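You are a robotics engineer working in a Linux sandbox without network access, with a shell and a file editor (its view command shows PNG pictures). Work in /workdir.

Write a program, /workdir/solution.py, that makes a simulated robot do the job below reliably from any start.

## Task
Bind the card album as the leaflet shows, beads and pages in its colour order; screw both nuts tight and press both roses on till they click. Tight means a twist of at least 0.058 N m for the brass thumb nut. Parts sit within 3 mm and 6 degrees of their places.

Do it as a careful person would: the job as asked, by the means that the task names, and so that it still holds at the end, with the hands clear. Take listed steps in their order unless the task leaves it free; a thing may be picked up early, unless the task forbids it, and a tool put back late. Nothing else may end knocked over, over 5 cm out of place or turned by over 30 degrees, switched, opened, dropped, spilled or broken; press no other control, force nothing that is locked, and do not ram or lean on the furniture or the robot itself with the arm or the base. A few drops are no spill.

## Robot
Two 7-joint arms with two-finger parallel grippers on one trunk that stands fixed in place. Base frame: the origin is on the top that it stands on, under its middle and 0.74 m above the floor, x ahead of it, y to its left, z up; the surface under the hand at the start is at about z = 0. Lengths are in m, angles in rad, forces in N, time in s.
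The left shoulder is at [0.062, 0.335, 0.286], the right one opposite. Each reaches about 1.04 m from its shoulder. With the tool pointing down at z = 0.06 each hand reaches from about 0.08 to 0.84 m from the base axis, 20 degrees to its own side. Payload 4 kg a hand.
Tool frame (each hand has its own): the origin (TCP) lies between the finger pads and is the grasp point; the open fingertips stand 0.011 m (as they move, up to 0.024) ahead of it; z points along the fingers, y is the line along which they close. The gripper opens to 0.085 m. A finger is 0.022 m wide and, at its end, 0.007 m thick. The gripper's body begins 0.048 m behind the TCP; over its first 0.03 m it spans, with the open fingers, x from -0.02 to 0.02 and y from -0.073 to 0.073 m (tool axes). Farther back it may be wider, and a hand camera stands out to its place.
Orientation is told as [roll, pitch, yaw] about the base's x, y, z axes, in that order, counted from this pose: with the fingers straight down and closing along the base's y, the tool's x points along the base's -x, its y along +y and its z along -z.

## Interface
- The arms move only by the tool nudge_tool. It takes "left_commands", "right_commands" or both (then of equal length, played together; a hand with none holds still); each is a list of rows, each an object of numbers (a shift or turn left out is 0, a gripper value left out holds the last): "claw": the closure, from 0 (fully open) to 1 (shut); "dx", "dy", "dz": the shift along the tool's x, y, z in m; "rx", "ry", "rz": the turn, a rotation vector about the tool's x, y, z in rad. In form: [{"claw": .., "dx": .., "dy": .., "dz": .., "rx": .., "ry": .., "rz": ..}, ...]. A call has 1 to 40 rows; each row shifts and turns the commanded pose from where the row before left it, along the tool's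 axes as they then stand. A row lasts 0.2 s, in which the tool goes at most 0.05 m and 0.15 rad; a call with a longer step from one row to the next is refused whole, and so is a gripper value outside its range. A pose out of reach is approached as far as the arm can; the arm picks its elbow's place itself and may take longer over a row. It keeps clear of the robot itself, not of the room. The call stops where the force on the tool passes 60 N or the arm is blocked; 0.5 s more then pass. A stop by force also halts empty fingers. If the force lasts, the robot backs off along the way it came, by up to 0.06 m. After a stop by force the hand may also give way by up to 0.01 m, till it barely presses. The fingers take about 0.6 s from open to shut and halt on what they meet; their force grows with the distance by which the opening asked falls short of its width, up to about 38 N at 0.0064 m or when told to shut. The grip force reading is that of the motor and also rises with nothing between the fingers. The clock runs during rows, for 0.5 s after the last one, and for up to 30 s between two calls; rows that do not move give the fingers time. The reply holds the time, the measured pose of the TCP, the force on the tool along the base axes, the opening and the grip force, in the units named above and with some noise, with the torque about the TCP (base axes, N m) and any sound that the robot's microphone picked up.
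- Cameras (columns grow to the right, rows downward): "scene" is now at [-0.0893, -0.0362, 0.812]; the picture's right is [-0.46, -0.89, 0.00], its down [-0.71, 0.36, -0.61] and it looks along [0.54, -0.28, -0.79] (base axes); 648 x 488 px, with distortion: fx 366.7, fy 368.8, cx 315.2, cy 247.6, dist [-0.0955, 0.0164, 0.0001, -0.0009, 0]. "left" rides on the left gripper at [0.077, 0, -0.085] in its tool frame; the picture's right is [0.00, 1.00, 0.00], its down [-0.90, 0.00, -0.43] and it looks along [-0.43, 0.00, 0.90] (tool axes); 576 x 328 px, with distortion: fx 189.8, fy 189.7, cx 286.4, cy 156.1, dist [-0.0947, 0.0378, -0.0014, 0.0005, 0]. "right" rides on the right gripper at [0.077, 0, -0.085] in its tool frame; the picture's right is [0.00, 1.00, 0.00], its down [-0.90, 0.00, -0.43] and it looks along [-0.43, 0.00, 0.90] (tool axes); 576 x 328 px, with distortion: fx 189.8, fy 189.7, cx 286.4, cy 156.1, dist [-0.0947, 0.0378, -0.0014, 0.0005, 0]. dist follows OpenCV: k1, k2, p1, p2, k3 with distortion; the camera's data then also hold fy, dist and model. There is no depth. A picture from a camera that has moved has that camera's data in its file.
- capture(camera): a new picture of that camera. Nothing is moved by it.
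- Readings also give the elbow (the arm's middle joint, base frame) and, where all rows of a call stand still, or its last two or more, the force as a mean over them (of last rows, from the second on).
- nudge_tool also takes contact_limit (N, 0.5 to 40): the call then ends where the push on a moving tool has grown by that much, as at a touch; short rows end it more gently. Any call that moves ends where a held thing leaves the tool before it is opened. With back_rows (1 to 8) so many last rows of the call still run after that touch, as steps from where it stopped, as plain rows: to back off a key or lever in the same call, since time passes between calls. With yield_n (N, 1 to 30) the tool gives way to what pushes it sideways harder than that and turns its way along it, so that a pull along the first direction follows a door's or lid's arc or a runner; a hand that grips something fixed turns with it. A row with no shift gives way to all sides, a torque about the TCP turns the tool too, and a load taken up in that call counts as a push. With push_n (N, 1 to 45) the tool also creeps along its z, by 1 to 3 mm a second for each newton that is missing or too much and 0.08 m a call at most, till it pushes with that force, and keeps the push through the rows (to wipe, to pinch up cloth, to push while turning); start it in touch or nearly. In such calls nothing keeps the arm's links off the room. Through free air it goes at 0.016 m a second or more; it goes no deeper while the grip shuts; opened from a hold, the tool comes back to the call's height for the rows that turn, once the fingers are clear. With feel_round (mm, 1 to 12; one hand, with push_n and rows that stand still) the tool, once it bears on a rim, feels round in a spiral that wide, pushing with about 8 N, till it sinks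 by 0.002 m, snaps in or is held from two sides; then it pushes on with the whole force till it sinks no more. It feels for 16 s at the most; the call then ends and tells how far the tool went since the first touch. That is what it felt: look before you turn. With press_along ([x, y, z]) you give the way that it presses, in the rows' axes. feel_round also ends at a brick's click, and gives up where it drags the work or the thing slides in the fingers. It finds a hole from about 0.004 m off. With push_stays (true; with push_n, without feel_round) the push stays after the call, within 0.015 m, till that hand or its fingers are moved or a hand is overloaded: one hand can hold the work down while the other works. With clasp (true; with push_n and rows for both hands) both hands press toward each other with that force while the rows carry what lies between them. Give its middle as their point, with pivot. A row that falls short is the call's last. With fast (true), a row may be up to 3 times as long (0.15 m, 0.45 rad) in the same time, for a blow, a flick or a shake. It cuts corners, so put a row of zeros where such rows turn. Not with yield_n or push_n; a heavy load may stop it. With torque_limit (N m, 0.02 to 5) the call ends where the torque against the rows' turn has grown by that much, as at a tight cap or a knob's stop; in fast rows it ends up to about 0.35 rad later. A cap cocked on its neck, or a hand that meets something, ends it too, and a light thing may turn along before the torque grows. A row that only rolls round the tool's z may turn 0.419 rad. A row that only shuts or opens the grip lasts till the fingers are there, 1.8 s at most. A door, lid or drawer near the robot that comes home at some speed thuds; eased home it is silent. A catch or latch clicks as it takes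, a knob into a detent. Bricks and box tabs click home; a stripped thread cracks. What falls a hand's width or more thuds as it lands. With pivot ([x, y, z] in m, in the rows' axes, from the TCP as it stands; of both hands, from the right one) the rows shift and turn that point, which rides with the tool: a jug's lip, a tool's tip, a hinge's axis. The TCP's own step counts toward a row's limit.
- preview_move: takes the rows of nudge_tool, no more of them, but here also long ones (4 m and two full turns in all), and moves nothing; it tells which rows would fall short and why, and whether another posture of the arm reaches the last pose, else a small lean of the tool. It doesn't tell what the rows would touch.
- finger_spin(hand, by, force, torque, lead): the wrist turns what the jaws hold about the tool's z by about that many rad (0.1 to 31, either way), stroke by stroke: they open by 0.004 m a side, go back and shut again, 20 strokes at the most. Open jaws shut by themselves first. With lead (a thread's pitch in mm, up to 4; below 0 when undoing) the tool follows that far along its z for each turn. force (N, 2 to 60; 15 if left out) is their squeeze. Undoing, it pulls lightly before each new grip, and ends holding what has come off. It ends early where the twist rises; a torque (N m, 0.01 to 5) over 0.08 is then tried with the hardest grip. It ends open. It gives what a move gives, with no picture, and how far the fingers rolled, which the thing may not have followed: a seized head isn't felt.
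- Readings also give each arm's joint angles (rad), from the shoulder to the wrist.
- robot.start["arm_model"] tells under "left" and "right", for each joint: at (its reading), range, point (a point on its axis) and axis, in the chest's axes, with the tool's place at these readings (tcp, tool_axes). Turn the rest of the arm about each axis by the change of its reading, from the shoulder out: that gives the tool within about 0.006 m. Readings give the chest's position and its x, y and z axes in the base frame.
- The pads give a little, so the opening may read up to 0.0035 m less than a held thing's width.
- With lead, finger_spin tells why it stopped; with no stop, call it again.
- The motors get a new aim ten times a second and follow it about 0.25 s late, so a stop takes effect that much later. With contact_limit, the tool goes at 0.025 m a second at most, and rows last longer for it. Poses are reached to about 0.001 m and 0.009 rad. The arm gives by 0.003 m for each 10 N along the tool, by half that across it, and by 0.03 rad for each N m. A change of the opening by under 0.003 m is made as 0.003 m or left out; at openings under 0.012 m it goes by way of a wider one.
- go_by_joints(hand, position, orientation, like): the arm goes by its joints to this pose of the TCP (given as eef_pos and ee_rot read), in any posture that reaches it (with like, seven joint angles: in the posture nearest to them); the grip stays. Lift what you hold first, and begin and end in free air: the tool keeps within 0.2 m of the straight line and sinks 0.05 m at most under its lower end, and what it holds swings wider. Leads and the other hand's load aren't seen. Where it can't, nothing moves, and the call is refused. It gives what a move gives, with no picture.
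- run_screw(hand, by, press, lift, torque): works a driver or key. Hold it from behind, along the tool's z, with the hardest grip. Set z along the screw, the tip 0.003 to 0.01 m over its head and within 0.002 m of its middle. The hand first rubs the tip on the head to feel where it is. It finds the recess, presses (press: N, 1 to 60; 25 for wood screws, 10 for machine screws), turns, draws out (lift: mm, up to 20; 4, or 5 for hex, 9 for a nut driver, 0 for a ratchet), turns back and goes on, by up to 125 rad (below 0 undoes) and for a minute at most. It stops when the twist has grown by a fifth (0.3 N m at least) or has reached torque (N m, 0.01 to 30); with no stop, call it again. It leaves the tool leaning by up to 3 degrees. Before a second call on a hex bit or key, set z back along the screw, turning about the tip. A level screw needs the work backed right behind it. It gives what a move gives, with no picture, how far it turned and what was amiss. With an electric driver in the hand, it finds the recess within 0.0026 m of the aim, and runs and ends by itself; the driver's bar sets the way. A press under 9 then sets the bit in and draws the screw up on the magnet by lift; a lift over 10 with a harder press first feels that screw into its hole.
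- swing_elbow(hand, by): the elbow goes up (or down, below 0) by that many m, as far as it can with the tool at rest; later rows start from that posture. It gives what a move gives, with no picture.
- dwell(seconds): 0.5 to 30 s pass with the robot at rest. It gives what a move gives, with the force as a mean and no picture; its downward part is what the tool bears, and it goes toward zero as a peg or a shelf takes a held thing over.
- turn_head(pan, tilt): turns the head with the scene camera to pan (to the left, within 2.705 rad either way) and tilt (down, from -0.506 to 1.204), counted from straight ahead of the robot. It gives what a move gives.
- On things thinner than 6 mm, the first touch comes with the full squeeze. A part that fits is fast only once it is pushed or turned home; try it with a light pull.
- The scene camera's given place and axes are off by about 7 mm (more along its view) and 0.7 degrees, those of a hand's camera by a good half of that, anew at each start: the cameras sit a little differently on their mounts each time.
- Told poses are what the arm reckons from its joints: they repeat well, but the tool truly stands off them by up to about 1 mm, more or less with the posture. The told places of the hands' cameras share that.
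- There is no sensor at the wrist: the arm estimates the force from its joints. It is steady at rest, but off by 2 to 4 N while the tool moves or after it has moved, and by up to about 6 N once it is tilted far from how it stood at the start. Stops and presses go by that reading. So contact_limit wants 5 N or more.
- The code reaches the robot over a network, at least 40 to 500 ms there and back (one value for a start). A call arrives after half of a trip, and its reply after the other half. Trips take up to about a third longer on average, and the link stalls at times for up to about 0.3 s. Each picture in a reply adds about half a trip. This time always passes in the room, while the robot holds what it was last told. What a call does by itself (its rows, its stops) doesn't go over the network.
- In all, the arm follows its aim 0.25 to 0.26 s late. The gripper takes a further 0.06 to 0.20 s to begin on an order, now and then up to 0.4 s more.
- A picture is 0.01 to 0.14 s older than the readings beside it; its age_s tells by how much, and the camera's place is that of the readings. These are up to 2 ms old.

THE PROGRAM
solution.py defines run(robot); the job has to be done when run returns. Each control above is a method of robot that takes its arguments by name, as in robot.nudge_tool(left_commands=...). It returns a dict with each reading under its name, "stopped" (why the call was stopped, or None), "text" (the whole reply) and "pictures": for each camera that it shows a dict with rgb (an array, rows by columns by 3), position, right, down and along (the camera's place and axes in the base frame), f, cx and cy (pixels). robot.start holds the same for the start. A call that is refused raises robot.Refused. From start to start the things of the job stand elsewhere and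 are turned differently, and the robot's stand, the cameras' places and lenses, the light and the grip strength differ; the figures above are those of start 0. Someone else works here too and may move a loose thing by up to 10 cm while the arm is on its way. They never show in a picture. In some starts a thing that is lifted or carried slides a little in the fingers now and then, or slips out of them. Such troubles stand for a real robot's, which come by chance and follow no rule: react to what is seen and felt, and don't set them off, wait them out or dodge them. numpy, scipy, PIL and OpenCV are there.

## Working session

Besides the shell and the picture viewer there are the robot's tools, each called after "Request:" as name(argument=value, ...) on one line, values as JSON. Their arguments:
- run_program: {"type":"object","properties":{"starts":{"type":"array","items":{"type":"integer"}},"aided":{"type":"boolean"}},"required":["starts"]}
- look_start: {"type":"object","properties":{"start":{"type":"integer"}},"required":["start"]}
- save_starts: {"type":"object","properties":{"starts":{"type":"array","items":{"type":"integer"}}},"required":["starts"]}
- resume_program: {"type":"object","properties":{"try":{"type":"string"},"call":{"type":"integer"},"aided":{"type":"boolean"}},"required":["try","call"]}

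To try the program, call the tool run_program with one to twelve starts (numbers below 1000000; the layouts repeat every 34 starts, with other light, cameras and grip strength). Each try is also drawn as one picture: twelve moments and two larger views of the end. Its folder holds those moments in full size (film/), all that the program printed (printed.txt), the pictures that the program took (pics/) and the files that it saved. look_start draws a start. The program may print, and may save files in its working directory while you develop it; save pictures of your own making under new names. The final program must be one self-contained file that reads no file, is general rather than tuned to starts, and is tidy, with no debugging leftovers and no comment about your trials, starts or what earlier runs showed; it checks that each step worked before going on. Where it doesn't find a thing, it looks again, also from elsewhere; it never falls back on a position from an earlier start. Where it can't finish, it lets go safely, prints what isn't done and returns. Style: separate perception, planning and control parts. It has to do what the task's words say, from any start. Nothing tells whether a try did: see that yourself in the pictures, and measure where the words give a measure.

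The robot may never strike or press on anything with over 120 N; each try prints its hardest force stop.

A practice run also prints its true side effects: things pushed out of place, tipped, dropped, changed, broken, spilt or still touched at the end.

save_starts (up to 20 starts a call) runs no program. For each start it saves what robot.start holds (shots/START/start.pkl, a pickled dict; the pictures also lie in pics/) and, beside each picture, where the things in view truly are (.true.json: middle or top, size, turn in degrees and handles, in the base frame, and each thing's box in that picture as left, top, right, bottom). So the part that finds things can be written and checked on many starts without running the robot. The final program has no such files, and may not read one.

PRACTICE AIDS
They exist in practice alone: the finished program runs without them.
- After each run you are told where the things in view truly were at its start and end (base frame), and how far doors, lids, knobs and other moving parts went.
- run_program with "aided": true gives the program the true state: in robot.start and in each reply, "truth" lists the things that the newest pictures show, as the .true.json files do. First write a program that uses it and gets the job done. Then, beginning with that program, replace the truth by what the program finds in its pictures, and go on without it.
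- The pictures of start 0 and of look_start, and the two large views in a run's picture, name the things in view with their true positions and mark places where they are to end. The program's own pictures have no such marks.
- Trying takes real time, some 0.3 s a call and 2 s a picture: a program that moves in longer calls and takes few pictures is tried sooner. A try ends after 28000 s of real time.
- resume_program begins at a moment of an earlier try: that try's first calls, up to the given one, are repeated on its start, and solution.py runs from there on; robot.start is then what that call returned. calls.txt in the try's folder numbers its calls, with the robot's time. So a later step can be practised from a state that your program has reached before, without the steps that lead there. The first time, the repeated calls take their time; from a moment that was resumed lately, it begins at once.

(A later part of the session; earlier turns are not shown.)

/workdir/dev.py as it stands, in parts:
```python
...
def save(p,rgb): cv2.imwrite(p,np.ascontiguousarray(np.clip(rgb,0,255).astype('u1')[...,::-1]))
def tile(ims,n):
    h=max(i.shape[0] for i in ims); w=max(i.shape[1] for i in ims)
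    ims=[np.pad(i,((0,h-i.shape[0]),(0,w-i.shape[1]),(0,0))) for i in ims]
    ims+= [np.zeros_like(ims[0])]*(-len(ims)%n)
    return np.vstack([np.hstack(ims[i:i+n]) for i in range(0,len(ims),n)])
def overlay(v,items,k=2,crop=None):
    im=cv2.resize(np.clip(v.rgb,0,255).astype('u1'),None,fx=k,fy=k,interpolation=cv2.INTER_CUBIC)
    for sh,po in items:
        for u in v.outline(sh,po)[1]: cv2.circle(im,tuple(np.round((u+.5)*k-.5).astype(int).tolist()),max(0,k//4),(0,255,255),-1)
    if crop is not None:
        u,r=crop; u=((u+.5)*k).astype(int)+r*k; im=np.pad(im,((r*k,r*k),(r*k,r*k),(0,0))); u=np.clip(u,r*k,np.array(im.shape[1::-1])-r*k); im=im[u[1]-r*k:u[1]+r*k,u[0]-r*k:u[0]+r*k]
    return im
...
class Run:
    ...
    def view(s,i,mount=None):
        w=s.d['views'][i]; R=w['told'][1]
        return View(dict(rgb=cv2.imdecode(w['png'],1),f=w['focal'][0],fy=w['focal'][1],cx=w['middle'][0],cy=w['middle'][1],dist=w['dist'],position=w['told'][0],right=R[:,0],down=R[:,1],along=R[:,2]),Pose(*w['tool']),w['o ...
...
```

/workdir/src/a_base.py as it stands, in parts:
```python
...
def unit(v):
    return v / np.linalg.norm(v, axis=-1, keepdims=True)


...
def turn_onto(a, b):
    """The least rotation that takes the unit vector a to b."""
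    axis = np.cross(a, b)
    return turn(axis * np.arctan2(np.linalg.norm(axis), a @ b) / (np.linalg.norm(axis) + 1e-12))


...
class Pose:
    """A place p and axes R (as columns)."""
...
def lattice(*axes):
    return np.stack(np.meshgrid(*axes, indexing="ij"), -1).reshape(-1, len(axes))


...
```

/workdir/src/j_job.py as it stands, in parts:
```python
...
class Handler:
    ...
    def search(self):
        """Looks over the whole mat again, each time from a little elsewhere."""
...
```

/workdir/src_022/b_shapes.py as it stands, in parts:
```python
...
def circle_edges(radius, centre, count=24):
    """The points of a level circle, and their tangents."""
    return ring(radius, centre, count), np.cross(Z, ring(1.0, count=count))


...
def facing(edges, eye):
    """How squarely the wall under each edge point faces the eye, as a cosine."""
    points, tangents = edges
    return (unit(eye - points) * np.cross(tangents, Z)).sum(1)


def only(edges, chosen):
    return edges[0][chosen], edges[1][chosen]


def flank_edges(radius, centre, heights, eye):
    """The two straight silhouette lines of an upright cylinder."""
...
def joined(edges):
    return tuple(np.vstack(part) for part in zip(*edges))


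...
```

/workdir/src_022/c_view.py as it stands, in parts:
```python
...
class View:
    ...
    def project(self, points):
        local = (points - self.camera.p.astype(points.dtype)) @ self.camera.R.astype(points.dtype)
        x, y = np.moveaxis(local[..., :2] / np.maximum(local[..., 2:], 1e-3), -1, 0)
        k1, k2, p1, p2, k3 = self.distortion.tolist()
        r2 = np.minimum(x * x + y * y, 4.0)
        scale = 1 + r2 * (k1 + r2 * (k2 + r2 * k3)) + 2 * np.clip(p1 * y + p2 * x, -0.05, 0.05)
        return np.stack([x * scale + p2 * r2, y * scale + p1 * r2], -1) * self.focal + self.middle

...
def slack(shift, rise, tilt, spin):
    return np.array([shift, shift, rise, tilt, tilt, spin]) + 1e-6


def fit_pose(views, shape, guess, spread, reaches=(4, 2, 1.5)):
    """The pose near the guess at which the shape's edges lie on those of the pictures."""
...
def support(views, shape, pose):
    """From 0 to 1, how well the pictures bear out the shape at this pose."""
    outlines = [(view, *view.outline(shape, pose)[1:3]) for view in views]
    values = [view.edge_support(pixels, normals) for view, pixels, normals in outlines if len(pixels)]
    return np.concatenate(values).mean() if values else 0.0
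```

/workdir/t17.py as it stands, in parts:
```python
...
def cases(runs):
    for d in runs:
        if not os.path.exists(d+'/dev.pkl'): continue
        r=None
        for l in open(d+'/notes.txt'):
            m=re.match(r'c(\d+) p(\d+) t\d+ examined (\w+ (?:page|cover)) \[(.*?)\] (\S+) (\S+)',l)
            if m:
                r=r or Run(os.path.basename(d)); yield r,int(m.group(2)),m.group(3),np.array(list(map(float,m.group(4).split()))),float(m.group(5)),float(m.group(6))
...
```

```bash
cd /workdir; cut -c1-210 runs/023_start500/notes.txt | grep -v "stop:\|hover\|gripped" | head -120
```

```text
c18 p7 t43 leaflet 0.546 ['pink bead', 'green page', 'white bead', 'blue page', 'pink bead', 'yellow page', 'white bead', 'purple page', 'pink bead']
c18 p7 t43 straighten [-0.79  1.64 -1.67  1.62  0.66  0.87  1.09] 1.696
c20 p7 t51 straightened [-0.55  0.58 -1.2   1.55  0.54  1.4   0.71] 0.666
c22 p8 t54 examined nut [ 0.6636 -0.1533  0.0059] 0.000 0.916
c22 p8 t54 bring near nut 0.000 0.000
c27 p10 t60 examined white bead [ 0.676  -0.3594  0.006 ] 0.000 0.955
c27 p10 t60 LIE
c27 p10 t60 bring near white bead 0.000 0.000
c36 p11 t72 TURNED nut 0 [ 0.     0.002 -1.   ]
c38 p12 t74 SHOT white bead [ 0.6785 -0.3415  0.011 ] [0. 0. 1.]
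c40 p13 t76 SHOT white bead [ 0.6785 -0.3415  0.011 ] [0. 0. 1.]
c42 p14 t79 SHOT white bead [ 0.6785 -0.3415  0.011 ] [0. 0. 1.]
c42 p14 t79 TRUTH []
c44 p15 t82 examined white bead [ 0.6784 -0.3417  0.006 ] 0.000 0.895
c44 p15 t82 NOT SEEN white bead
c44 p15 t82 NOW [ 0. -0. -1.]
c44 p15 t82 bring near nut 0.000 -30.000
c47 p16 t92 NOT TURNED
c49 p17 t94 examined rose [ 0.7253 -0.3233  0.006 ] 0.000 0.939
c49 p17 t94 bring near rose 0.000 0.000
c60 p19 t109 examined rose [ 0.7267 -0.3173  0.006 ] 0.000 0.943
c60 p19 t109 LIE
c60 p19 t109 bring near rose 0.000 -30.000
c69 p20 t129 TURNED rose 0 [-0.1775  0.9835 -0.0338]
c71 p21 t132 SHOT rose [ 0.6785 -0.2935  0.014 ] [0. 0. 1.]
c73 p22 t134 SHOT rose [ 0.6785 -0.2935  0.014 ] [0. 0. 1.]
c75 p23 t137 SHOT rose [ 0.6785 -0.2935  0.014 ] [0. 0. 1.]
c75 p23 t137 TRUTH []
c77 p24 t141 examined rose [ 0.6765 -0.2878  0.0195] 88.892 0.648
c77 p24 t141 NOW [-0.      0.9998  0.0193]
c77 p24 t141 bring near rose -90.000 -10.000
c86 p25 t156 TURNED rose 1 [0.0638 0.3507 0.9343]
c88 p26 t159 SHOT rose [ 0.6785 -0.2815  0.014 ] [0. 0. 1.]
c90 p27 t162 SHOT rose [ 0.6785 -0.2815  0.014 ] [0. 0. 1.]
c92 p28 t167 SHOT rose [ 0.6785 -0.2815  0.014 ] [0. 0. 1.]
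c92 p28 t167 TRUTH []
c94 p29 t170 examined rose [ 0.6753 -0.2826  0.0061] 0.000 0.970
c94 p29 t170 NOW [-0.  0. -1.]
c94 p29 t170 bring near rose 0.000 -30.000
c104 p30 t199 TURNED rose 2 [-0.1787  0.9834 -0.0328]
c106 p31 t202 SHOT rose [ 0.6665 -0.2695  0.014 ] [0. 0. 1.]
c108 p32 t204 SHOT rose [ 0.6665 -0.2695  0.014 ] [0. 0. 1.]
c110 p33 t207 SHOT rose [ 0.6665 -0.2695  0.014 ] [0. 0. 1.]
c110 p33 t207 TRUTH []
c112 p34 t209 examined rose [ 0.6633 -0.2655  0.006 ] 0.000 0.440
c112 p34 t209 NOW [ 0.  0. -1.]
c112 p34 t209 bring near rose 0.000 -30.000
c116 p35 t221 NOT TURNED
c118 p36 t224 examined blue page [ 0.1975 -0.3216  0.0049] 3.894 0.915
c118 p36 t224 bring near blue page 0.000 20.000
c129 p38 t239 examined blue page [ 0.3558 -0.2384  0.0062] 0.220 0.944
c137 p39 t252 LAID nut [ 0.7169 -0.1393  0.02  ] 5.236
c137 p39 t252 search
c138 p39 t256 fell short [-0.41 -3.22 -0.7 ] [-0.004  0.003 -0.002]
c151 p46 t277 TRUTH []
c151 p46 t277 LOOSE []
c151 p46 t277 search
c167 p54 t310 examined blue page [ 0.7163 -0.137   0.0196] 8.946 0.917
c167 p54 t310 bring near blue page 80.000 -10.000
c179 p56 t338 examined blue page [ 0.6972 -0.1282  0.0171] 10.614 0.909
c179 p56 t338 bring near blue page 10.000 -10.000
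c190 p58 t366 examined blue page [ 0.6899 -0.126   0.0166] 9.763 0.915
c190 p58 t366 bring near blue page 0.000 -10.000
c199 p59 t385 search
c215 p67 t416 examined blue page [ 0.6898 -0.1249  0.0164] 9.529 0.949
c215 p67 t416 bring near blue page 0.000 -10.000
c224 p68 t437 straighten [ 0.45  0.35  0.19  2.1  -0.13  0.7  -1.56] -0.062
c227 p68 t443 straightened [-0.53  0.56 -1.17  1.55  0.52  1.38 -1.45] 0.635
c229 p69 t450 examined blue page [ 0.3589 -0.2412  0.006 ] 0.343 0.949
c234 p70 t457 Traceback (most recent call last):
  File "solution.py", line 2030, in EXPERIMENT
    try: job()
         ~~~^^
  File "solution.py", line 2029, in <lambda>
    for job in (lambda:_turn(b,'nut'),lambda:_turn(b,'rose'),lambda:_page_on(b,[-.012,.012,0]),lambda:(b.fetch('blue page',SPINS),b.set_down(0.0))):
                                                                                                                                  ~~~~~~~~~~^^^^^
  File "solution.py", line 1608, in set_down
    hand, held, parking = self.hand, self.held, self.parking(lean, reserved)
                                                ~~~~~~~~~~~~^^^^^^^^^^^^^^^^
  File "solution.py", line 1604, in parking
    raise GaveUp(f"there is no room to set down the {held.kind}")
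<run_path>.GaveUp: there is no room to set down the blue page

c234 p70 t457 straighten [-0.48  1.33 -1.87  2.06  1.22  1.72  1.71] 1.620
c236 p70 t462 straightened [-0.55  0.58 -1.23  1.55  0.56  1.4   1.96] 0.682
c240 p72 t470 examined white bead [ 0.6661 -0.2662  0.0145] 89.481 0.755
c242 p73 t478 examined rose [ 0.3126 -0.3708  0.006 ] 0.000 0.883
c242 p73 t478 bring near rose 100.000 -10.000
c253 p75 t496 examined rose [ 0.4137 -0.3411  0.0061] 0.000 0.921
c260 p76 t506 DROPPED
c260 p76 t506 search
c260 p76 t506 straighten [ 0.25  0.73  0.44  1.63 -0.21  1.34 -2.87] -0.283
c263 p76 t519 straightened [-0.55  0.59 -1.23  1.55  0.56  1.41  2.4 ] 0.688
c277 p83 t542 ROSE [ 0.5087 -0.0208  0.014 ]
c277 p83 t542 ROSE [ 0.3964 -0.3446  0.014 ]
c279 p84 t547 examined rose [ 0.3971 -0.343   0.006 ] 0.000 0.921
c281 p85 t550 SHOT rose [ 0.3971 -0.343   0.014 ] [-0.  0.  1.]
c281 p85 t550 TRUTH []
c283 p86 t556 examined rose [ 0.3971 -0.3448  0.006 ] 0.000 0.899
c290 p87 t567 DROPPED
c290 p87 t567 search
c290 p87 t567 straighten [ 0.73  0.5   0.44  2.13  0.46  0.69 -2.1 ] -0.203
c293 p87 t574 straightened [-0.54  0.56 -1.17  1.55  0.52  1.38 -1.45] 0.634
c303 p92 t597 ROSE [ 0.5087 -0.0208  0.014 ]
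c305 p93 t604 examined nut [ 0.5089 -0.0211  0.006 ] 0.000 0.870
c307 p94 t607 SHOT nut [ 0.5089 -0.0211  0.0125] [ 0. -0.  1.]
c307 p94 t607 TRUTH []
c307 p94 t607 search
c307 p94 t607 straighten [ 0.04  1.37 -1.72  1.36  1.4   1.75  1.71] 1.591
c309 p94 t611 straightened [-0.55  0.58 -1.22  1.55  0.55  1.4   1.92] 0.681
c325 p102 t642 examined white bead [ 0.4457 -0.1593  0.006 ] 0.000 0.564
c325 p102 t642 straighten [ 0.58  0.5   0.23  1.85 -0.15  0.81 -2.54] -0.105
c328 p102 t650 straightened [-0.53  0.55 -1.15  1.55  0.51  1.38 -2.3 ] 0.618
c330 p103 t658 examined pink bead [ 0.6202 -0.0453  0.006 ] 0.000 0.932
c330 p103 t658 straighten [ 0.07  1.34 -1.59  0.95  1.4   1.72  2.11] 1.509
c332 p103 t663 straightened [-0.55  0.59 -1.22  1.54  0.56  1.41  2.06] 0.684
c334 p104 t666 examined nut [ 0.5091 -0.0216  0.006 ] 0.000 0.838
c336 p105 t670 examined nut [ 0.7201 -0.127   0.006 ] 0.000 0.911
c338 p106 t672 examined pink bead [ 0.7299 -0.2433  0.006 ] 0.000 0.915
c340 p107 t674 examined white bead [ 0.6642 -0.2765  0.0145] 87.698 0.719
```

```bash
cd /workdir; cut -c1-210 runs/023_start477/notes.txt | grep -v "stop:\|hover\|gripped\|TRUTH" | head -120
```

```text
c18 p7 t47 leaflet 0.335 ['pink bead', 'green page', 'white bead', 'blue page', 'pink bead', 'yellow page', 'white bead', 'purple page', 'pink bead']
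c18 p7 t47 straighten [-0.79  1.64 -1.67  1.62  0.66  0.87  1.08] 1.695
c20 p7 t55 straightened [-0.54  0.58 -1.2   1.55  0.54  1.4   0.7 ] 0.664
c22 p8 t59 examined nut [ 0.6207 -0.03    0.006 ] 0.000 0.830
c22 p8 t59 bring near nut 0.000 0.000
c33 p10 t74 examined nut [ 0.6187 -0.0558  0.006 ] 0.000 0.882
c33 p10 t74 LIE
c33 p10 t74 bring near nut 0.000 -30.000
c36 p11 t80 NOT TURNED
c38 p12 t82 examined rose [ 0.6615 -0.2846  0.006 ] 0.000 0.933
c38 p12 t82 bring near rose 0.000 0.000
c49 p14 t98 examined rose [ 0.6666 -0.2837  0.006 ] 0.000 0.944
c49 p14 t98 LIE
c49 p14 t98 bring near rose 0.000 -30.000
c58 p15 t117 TURNED rose 0 [-0.1721  0.9846 -0.0318]
c60 p16 t120 SHOT rose [ 0.6665 -0.259   0.014 ] [0. 0. 1.]
c62 p17 t123 SHOT rose [ 0.6665 -0.259   0.014 ] [0. 0. 1.]
c64 p18 t126 SHOT rose [ 0.6665 -0.259   0.014 ] [0. 0. 1.]
c66 p19 t129 examined rose [ 0.6645 -0.2515  0.0195] 89.086 0.648
c66 p19 t129 NOW [-0.      0.9999 -0.0159]
c66 p19 t129 bring near rose -90.000 -10.000
c75 p20 t150 TURNED rose 1 [0.0651 0.3856 0.9204]
c77 p21 t152 SHOT rose [ 0.6665 -0.247   0.014 ] [0. 0. 1.]
c79 p22 t155 SHOT rose [ 0.6665 -0.247   0.014 ] [0. 0. 1.]
c81 p23 t161 SHOT rose [ 0.6665 -0.247   0.014 ] [0. 0. 1.]
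c83 p24 t168 examined rose [ 0.6644 -0.2528  0.0061] 0.000 0.933
c83 p24 t168 NOW [-0. -0. -1.]
c83 p24 t168 bring near rose 0.000 -30.000
c92 p25 t189 TURNED rose 2 [-0.1735  0.9841 -0.0368]
c94 p26 t192 SHOT rose [ 0.6545 -0.235   0.014 ] [0. 0. 1.]
c96 p27 t194 SHOT rose [ 0.6545 -0.235   0.014 ] [0. 0. 1.]
c98 p28 t198 SHOT rose [ 0.6545 -0.235   0.014 ] [0. 0. 1.]
c100 p29 t201 examined rose [ 0.6524 -0.2444  0.006 ] 0.000 0.690
c100 p29 t201 NOW [-0. -0. -1.]
c100 p29 t201 bring near rose 0.000 -30.000
c103 p30 t209 NOT TURNED
c105 p31 t212 examined blue page [ 0.2936 -0.2987  0.0056] 0.374 0.931
c105 p31 t212 bring near blue page 0.000 20.000
c116 p33 t236 examined blue page [ 0.416  -0.1642  0.0054] 0.166 0.851
c124 p34 t251 LAID pink bead [ 0.7468 -0.315   0.017 ] 2.094
c124 p34 t251 search
c124 p34 t251 straighten [ 0.18  1.    0.34  0.82 -0.29  1.35 -0.97] -0.269
c127 p34 t259 straightened [-0.54  0.56 -1.18  1.55  0.52  1.38 -1.06] 0.637
c141 p41 t288 LOOSE [('blue page', array([ 0.75, -0.32,  0.01]), 1)]
c143 p42 t292 examined blue page [ 0.7473 -0.3149  0.0146] 6.103 0.890
c143 p42 t292 bring near blue page -80.000 0.000
c154 p44 t315 examined blue page [ 0.7436 -0.2365  0.0055] 0.368 0.886
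c165 p46 t336 examined rose [ 0.419  -0.2956  0.006 ] 0.000 0.929
c172 p47 t348 DROPPED
c172 p47 t348 search
c186 p54 t373 ROSE [ 0.3954 -0.2961  0.014 ]
c188 p55 t380 examined rose [ 0.3945 -0.2958  0.006 ] 0.000 0.875
c190 p56 t382 SHOT rose [ 0.3945 -0.2958  0.014 ] [-0. -0.  1.]
c193 p57 t393 examined rose [ 0.3942 -0.2955  0.006 ] 0.000 0.931
c200 p58 t404 DROPPED
c200 p58 t404 search
c214 p65 t428 ROSE [ 0.3728 -0.2954  0.014 ]
c216 p66 t432 examined rose [ 0.3735 -0.2952  0.006 ] 0.000 0.932
c218 p67 t434 SHOT rose [ 0.3735 -0.2952  0.014 ] [0. 0. 1.]
c220 p68 t439 examined rose [ 0.3715 -0.2952  0.006 ] 0.000 0.911
c227 p69 t450 DROPPED
c227 p69 t450 search
c241 p76 t474 ROSE [ 0.3501 -0.2954  0.014 ]
c241 p76 t474 ROSE [ 0.6511 -0.2439  0.014 ]
c243 p77 t479 examined rose [ 0.3498 -0.2945  0.006 ] 0.000 0.939
c245 p78 t481 SHOT rose [ 0.3498 -0.2945  0.014 ] [-0.  0.  1.]
c245 p78 t481 end; cpu 62.294
```

```bash
cd /workdir; sed -n 1,400p runs/023_start477/notes.txt | awk -F'[c ]' '$2>=33 && $2<=36 || $2>=100&&$2<=103' | cut -c1-200; echo; awk -F'[c ]' '$2>=44 && $2<=47 || $2>=112&&$2<=116 || $2>=215&&$2<=234' runs/023_start500/notes.txt| cut -c1-200; tail -30 runs/023_start500/notes.txt | grep -v "stop:" | cut -c1-160
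cat > t16.py <<'E'
from dev import *
import re
ims=[]
for name,pics in (('023_start500',[19,21,22,23,24,26,27,29,31,32,33,34]),('023_start477',[14,16,17,18,19,21,22,24,26,27,28,29])):
    r=Run(name)
    for i in pics:
        v=r.view(i); l=[x for x in open(r.dir+'/notes.txt') if f' p{i} ' in x and ('examined' in x or 'SHOT' in x)][0]; p=np.array(list(map(float,re.search(r'\[(.*?)\]',l).group(1).split()))); p[2]=.014
        im=overlay(v,[],5,(v.project(np.array([p]))[0],28)).copy(); cv2.putText(im,str(i),(5,20),0,.7,(255,255,255),2); ims.append(im)
save('o.png',tile(ims,6))
E
python t16.py
```

```text
c33 p10 t74 examined nut [ 0.6187 -0.0558  0.006 ] 0.000 0.882
c33 p10 t74 LIE
c33 p10 t74 bring near nut 0.000 -30.000
c35 p11 t78 hover [ 0.0822 -0.7581 -0.0102] 0.227 1.000
c36 p11 t80 NOT TURNED
c100 p29 t201 examined rose [ 0.6524 -0.2444  0.006 ] 0.000 0.690
c100 p29 t201 NOW [-0. -0. -1.]
c100 p29 t201 bring near rose 0.000 -30.000
c102 p30 t208 hover [0.1  1.03 0.01] 0.281 1.000
c103 p30 t209 NOT TURNED

c44 p15 t82 examined white bead [ 0.6784 -0.3417  0.006 ] 0.000 0.895
c44 p15 t82 NOT SEEN white bead
c44 p15 t82 NOW [ 0. -0. -1.]
c44 p15 t82 bring near nut 0.000 -30.000
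c46 p16 t91 hover [-1.04 -0.65 -0.02] 0.265 1.000
c47 p16 t92 NOT TURNED
c112 p34 t209 examined rose [ 0.6633 -0.2655  0.006 ] 0.000 0.440
c112 p34 t209 NOW [ 0.  0. -1.]
c112 p34 t209 bring near rose 0.000 -30.000
c115 p35 t220 hover [0.0295 0.7219 0.0112] 0.250 1.000
c116 p35 t221 NOT TURNED
c215 p67 t416 examined blue page [ 0.6898 -0.1249  0.0164] 9.529 0.949
c215 p67 t416 bring near blue page 0.000 -10.000
c217 p68 t420 hover [0.3438 0.2384 0.3111] 0.906 0.899
c219 p68 t423 gripped 0.022 [13.29 36.08 30.23] [13.29 36.35 29.94]
c222 p68 t434   stop: nudge_tool stopped in row 4 (right hand): the force on the tool changed by as muc [0.3909, -0.2218, 0.0371] [1.0, 1.8, -1.3]
c224 p68 t437 straighten [ 0.45  0.35  0.19  2.1  -0.13  0.7  -1.56] -0.062
c227 p68 t443 straightened [-0.53  0.56 -1.17  1.55  0.52  1.38 -1.45] 0.635
c229 p69 t450 examined blue page [ 0.3589 -0.2412  0.006 ] 0.343 0.949
c231 p70 t452 hover [ 0.1315 -0.0374  0.0813] 0.937 0.910
c233 p70 t456 gripped 0.022 [ 36.06 -11.97  29.04] [ 36.06 -12.55  29.11]
c234 p70 t457 Traceback (most recent call last):
c234 p70 t457 straighten [-0.48  1.33 -1.87  2.06  1.22  1.72  1.71] 1.620
c364 p119 t719 examined pink bead [ 0.6199 -0.0453  0.006 ] 0.000 0.934
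c366 p120 t722 examined nut [ 0.509  -0.0217  0.006 ] 0.000 0.846
c368 p121 t724 examined nut [ 0.7202 -0.1269  0.006 ] 0.000 0.912
c370 p122 t726 examined pink bead [ 0.7304 -0.243   0.006 ] 0.000 0.915
c372 p123 t734 examined rose [ 0.6636 -0.2663  0.006 ] 0.000 0.436
c374 p124 t744 hover [-0.54  1.99  0.  ] 0.283 1.000
c377 p125 t750 examined white bead [ 0.5356 -0.2309  0.0145] 83.109 0.669
c377 p125 t750 search
c393 p133 t785 examined white bead [ 0.6644 -0.2666  0.0145] 88.500 0.732
c395 p134 t788 examined white bead [ 0.4463 -0.1597  0.006 ] 0.000 0.587
c397 p135 t792 examined pink bead [ 0.62   -0.0451  0.006 ] 0.000 0.937
c399 p136 t794 examined nut [ 0.5088 -0.0215  0.006 ] 0.000 0.838
c401 p137 t796 examined nut [ 0.7206 -0.1274  0.006 ] 0.000 0.900
c403 p138 t798 examined pink bead [ 0.7302 -0.2434  0.006 ] 0.000 0.904
c405 p139 t806 examined rose [ 0.6608 -0.2646  0.0195] 88.691 0.503
c405 p139 t806 bring near rose 120.000 -10.000
c407 p140 t810 hover [-0.819  -0.2847  0.0077] 0.441 1.000
c409 p140 t813 gripped 0.028 [-5.38  0.   15.97] [-5.38  0.17 15.97]
c414 p140 t822 straighten [ 0.67  0.96  0.2   1.47  1.03  1.07 -2.28] -0.150
c417 p140 t829 straightened [-0.53  0.56 -1.17  1.55  0.53  1.38 -1.26] 0.635
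c419 p141 t833 examined white bead [ 0.5373 -0.2283  0.0145] 83.343 0.642
c419 p141 t833 Traceback (most recent call last):
  File "solution.py", line 2035, in EXPERIMENT
    b.fetch('rose',SPINS); p=b.parking(0.0,()); b.travel(Pose(p.p,tool_axes(lean_and_yaw(p.R)[1],0.5)).at_height(.12)); b.hand.set_opening(.05); b.held=None; no
    ~~~~~~~^^^^^^^^^^^^^^
  File "solution.py", line 1691, in fetch
    raise GaveUp(f"no {kind} could be taken")
<run_path>.GaveUp: no rose could be taken

c419 p141 t833 end; cpu 135.719
```

View /workdir/o.png

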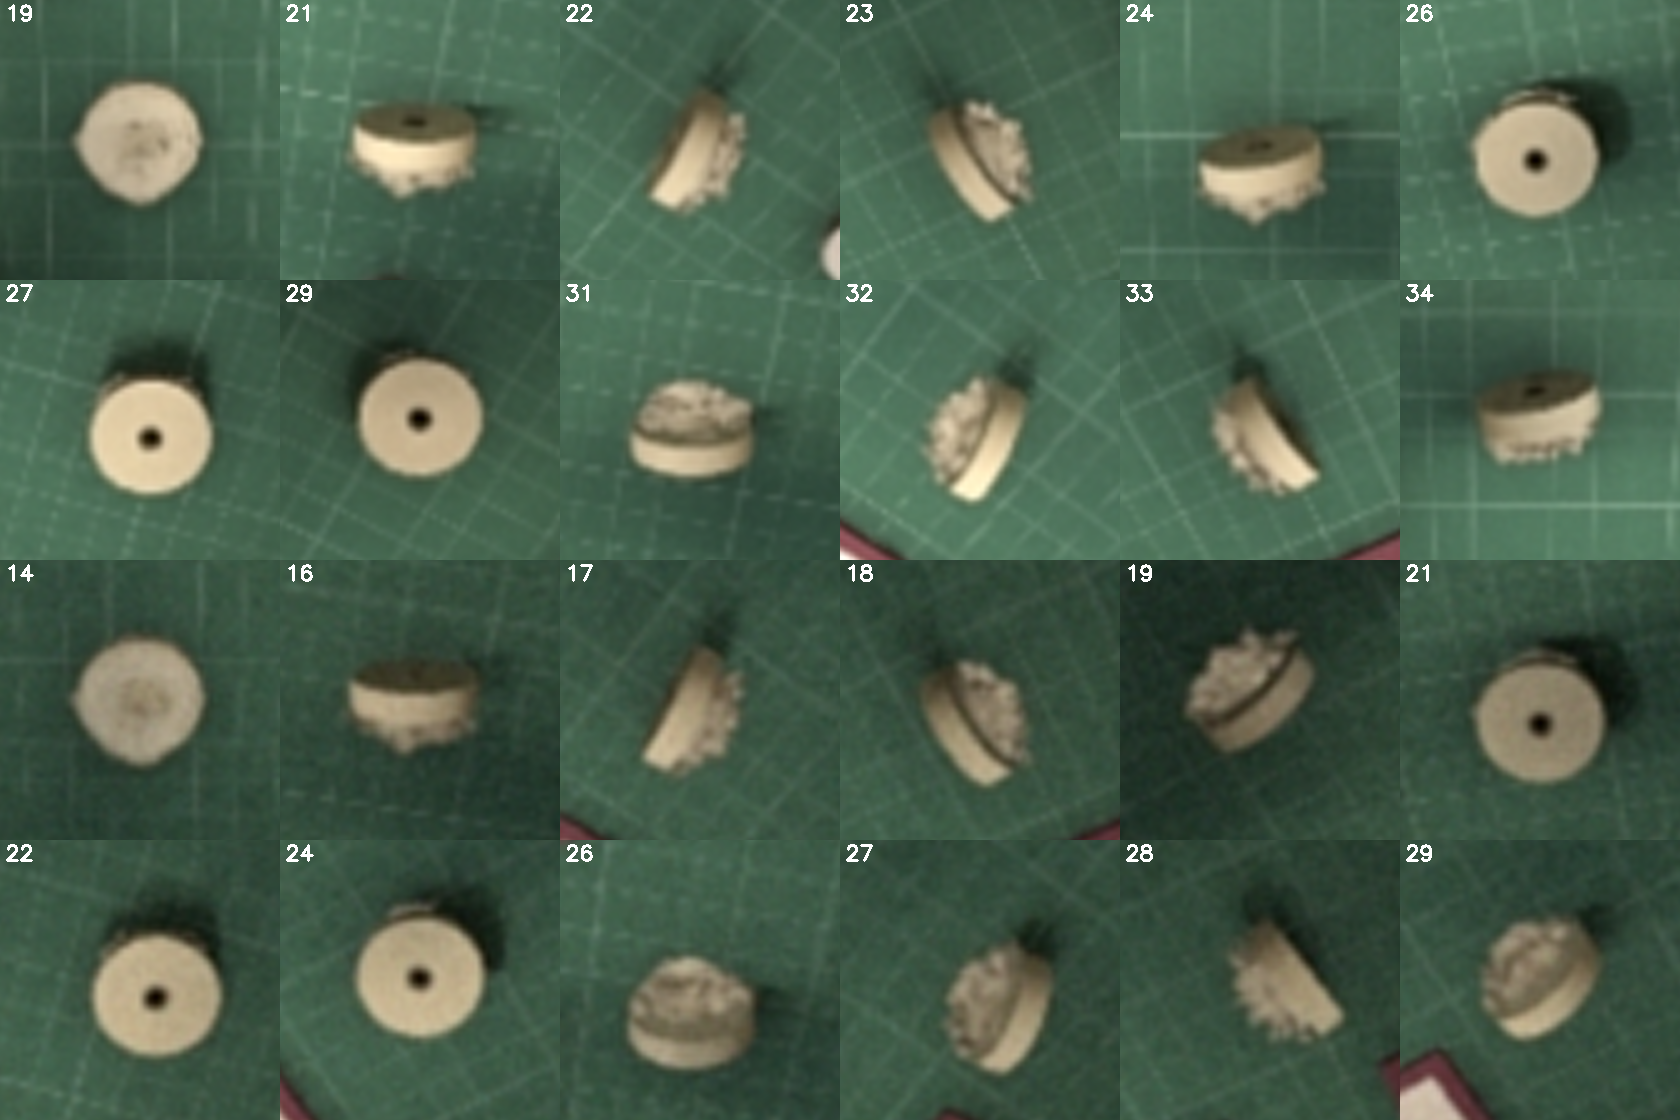

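```bash
cd /workdir; cat > t19.py <<'E'
from dev import *
class Disc:
    def __init__(s,r,t,b): s.r,s.t,s.b=r,t,b
    def edges(s,eye):
        e=[flank_edges(s.r,np.zeros(3),np.linspace(0,s.t,6)[1:-1],eye)]
        rim=circle_edges(s.r,np.zeros(3),32); e.append(only(rim,(eye[2]<0)|(facing(rim,eye)>.15)))
        rim=circle_edges(s.r,s.t*Z,32); e.append(only(rim,(facing(rim,eye)>.15)))
        if eye[2]<0: e.append(circle_edges(s.b,np.zeros(3),16))
        return joined(e)
ims=[]
for name,pics,c,ax in (('023_start500',[21,22,23,24],[.6765,-.293,.0195],[0,-1,0]),('023_start500',[26,27,28,29],[.6753,-.2826,.014],[0,.001,-1]),('023_start500',[31,32,33,34],[.664,-.267,.0195],[-.17,.98,0]),('023_start477',[16,17,18,19],[.6645,-.257,.0195],[0,-1,0]),('023_start477',[21,22,23,24],[.6644,-.2528,.014],[0,.001,-1]),('023_start477',[26,27,28,29],[.6524,-.2444,.0195],[-.17,.98,0])):
    r=Run(name); V=[r.view(i) for i in pics]; ax=unit(np.array(ax,float)); best=(0,)
    sh=Disc(.0135,.007,.0022)
    for sg in ((1,-1) if abs(ax[2])<.5 else (1,)):
      for d in lattice([-.003,0,.003],np.arange(-.012,.0121,.003),[0]):
        p=Pose(np.array(c)+d-sg*ax*.008,turn_onto(Z,sg*ax)); p=fit_pose(V,sh,p,slack(.003,.002,.1,.1),(3,2,1.5)); s=support(V,sh,p)
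        if s>best[0]: best=(s,p)
    p0=best[1]; res=[]
    for rr in (.0125,.013,.0135,.014):
        for t in (.005,.006,.007,.008,.009):
            sh=Disc(rr,t,.0022); p=fit_pose(V,sh,p0,slack(.003,.002,.1,.1),(2,1.5)); res.append((support(V,sh,p),rr,t,p))
    s,rr,t,p=max(res,key=lambda x:x[0]); print(name,pics,round(s,2),rr,t,p.p,p.R[:,2])
    for v in V: ims.append(overlay(v,[(Disc(rr,t,.0022),p)],5,(v.project(p(np.array([[0,0,.008]])))[0],28)))
save('o.png',tile(ims,6))
E
python t19.py
```

```text
023_start500 [21, 22, 23, 24] 0.65 0.013 0.007 [ 0.6767 -0.2929  0.0197] [-0.1311  0.9852  0.1103]
023_start500 [26, 27, 28, 29] 0.93 0.013 0.005 [ 0.6771 -0.2841  0.0203] [-0.0645 -0.0021 -0.9979]
023_start500 [31, 32, 33, 34] 0.66 0.0125 0.007 [ 0.6648 -0.2736  0.0209] [-0.1599  0.9726  0.169 ]
023_start477 [16, 17, 18, 19] 0.65 0.0125 0.007 [ 0.6637 -0.2526  0.0209] [ 0.1542 -0.9804  0.1225]
023_start477 [21, 22, 23, 24] 0.91 0.0135 0.005 [ 0.6656 -0.2507  0.0194] [-0.0216 -0.0097 -0.9997]
023_start477 [26, 27, 28, 29] 0.73 0.013 0.006 [ 0.6544 -0.2461  0.0186] [-0.1715  0.9714  0.1639]
```

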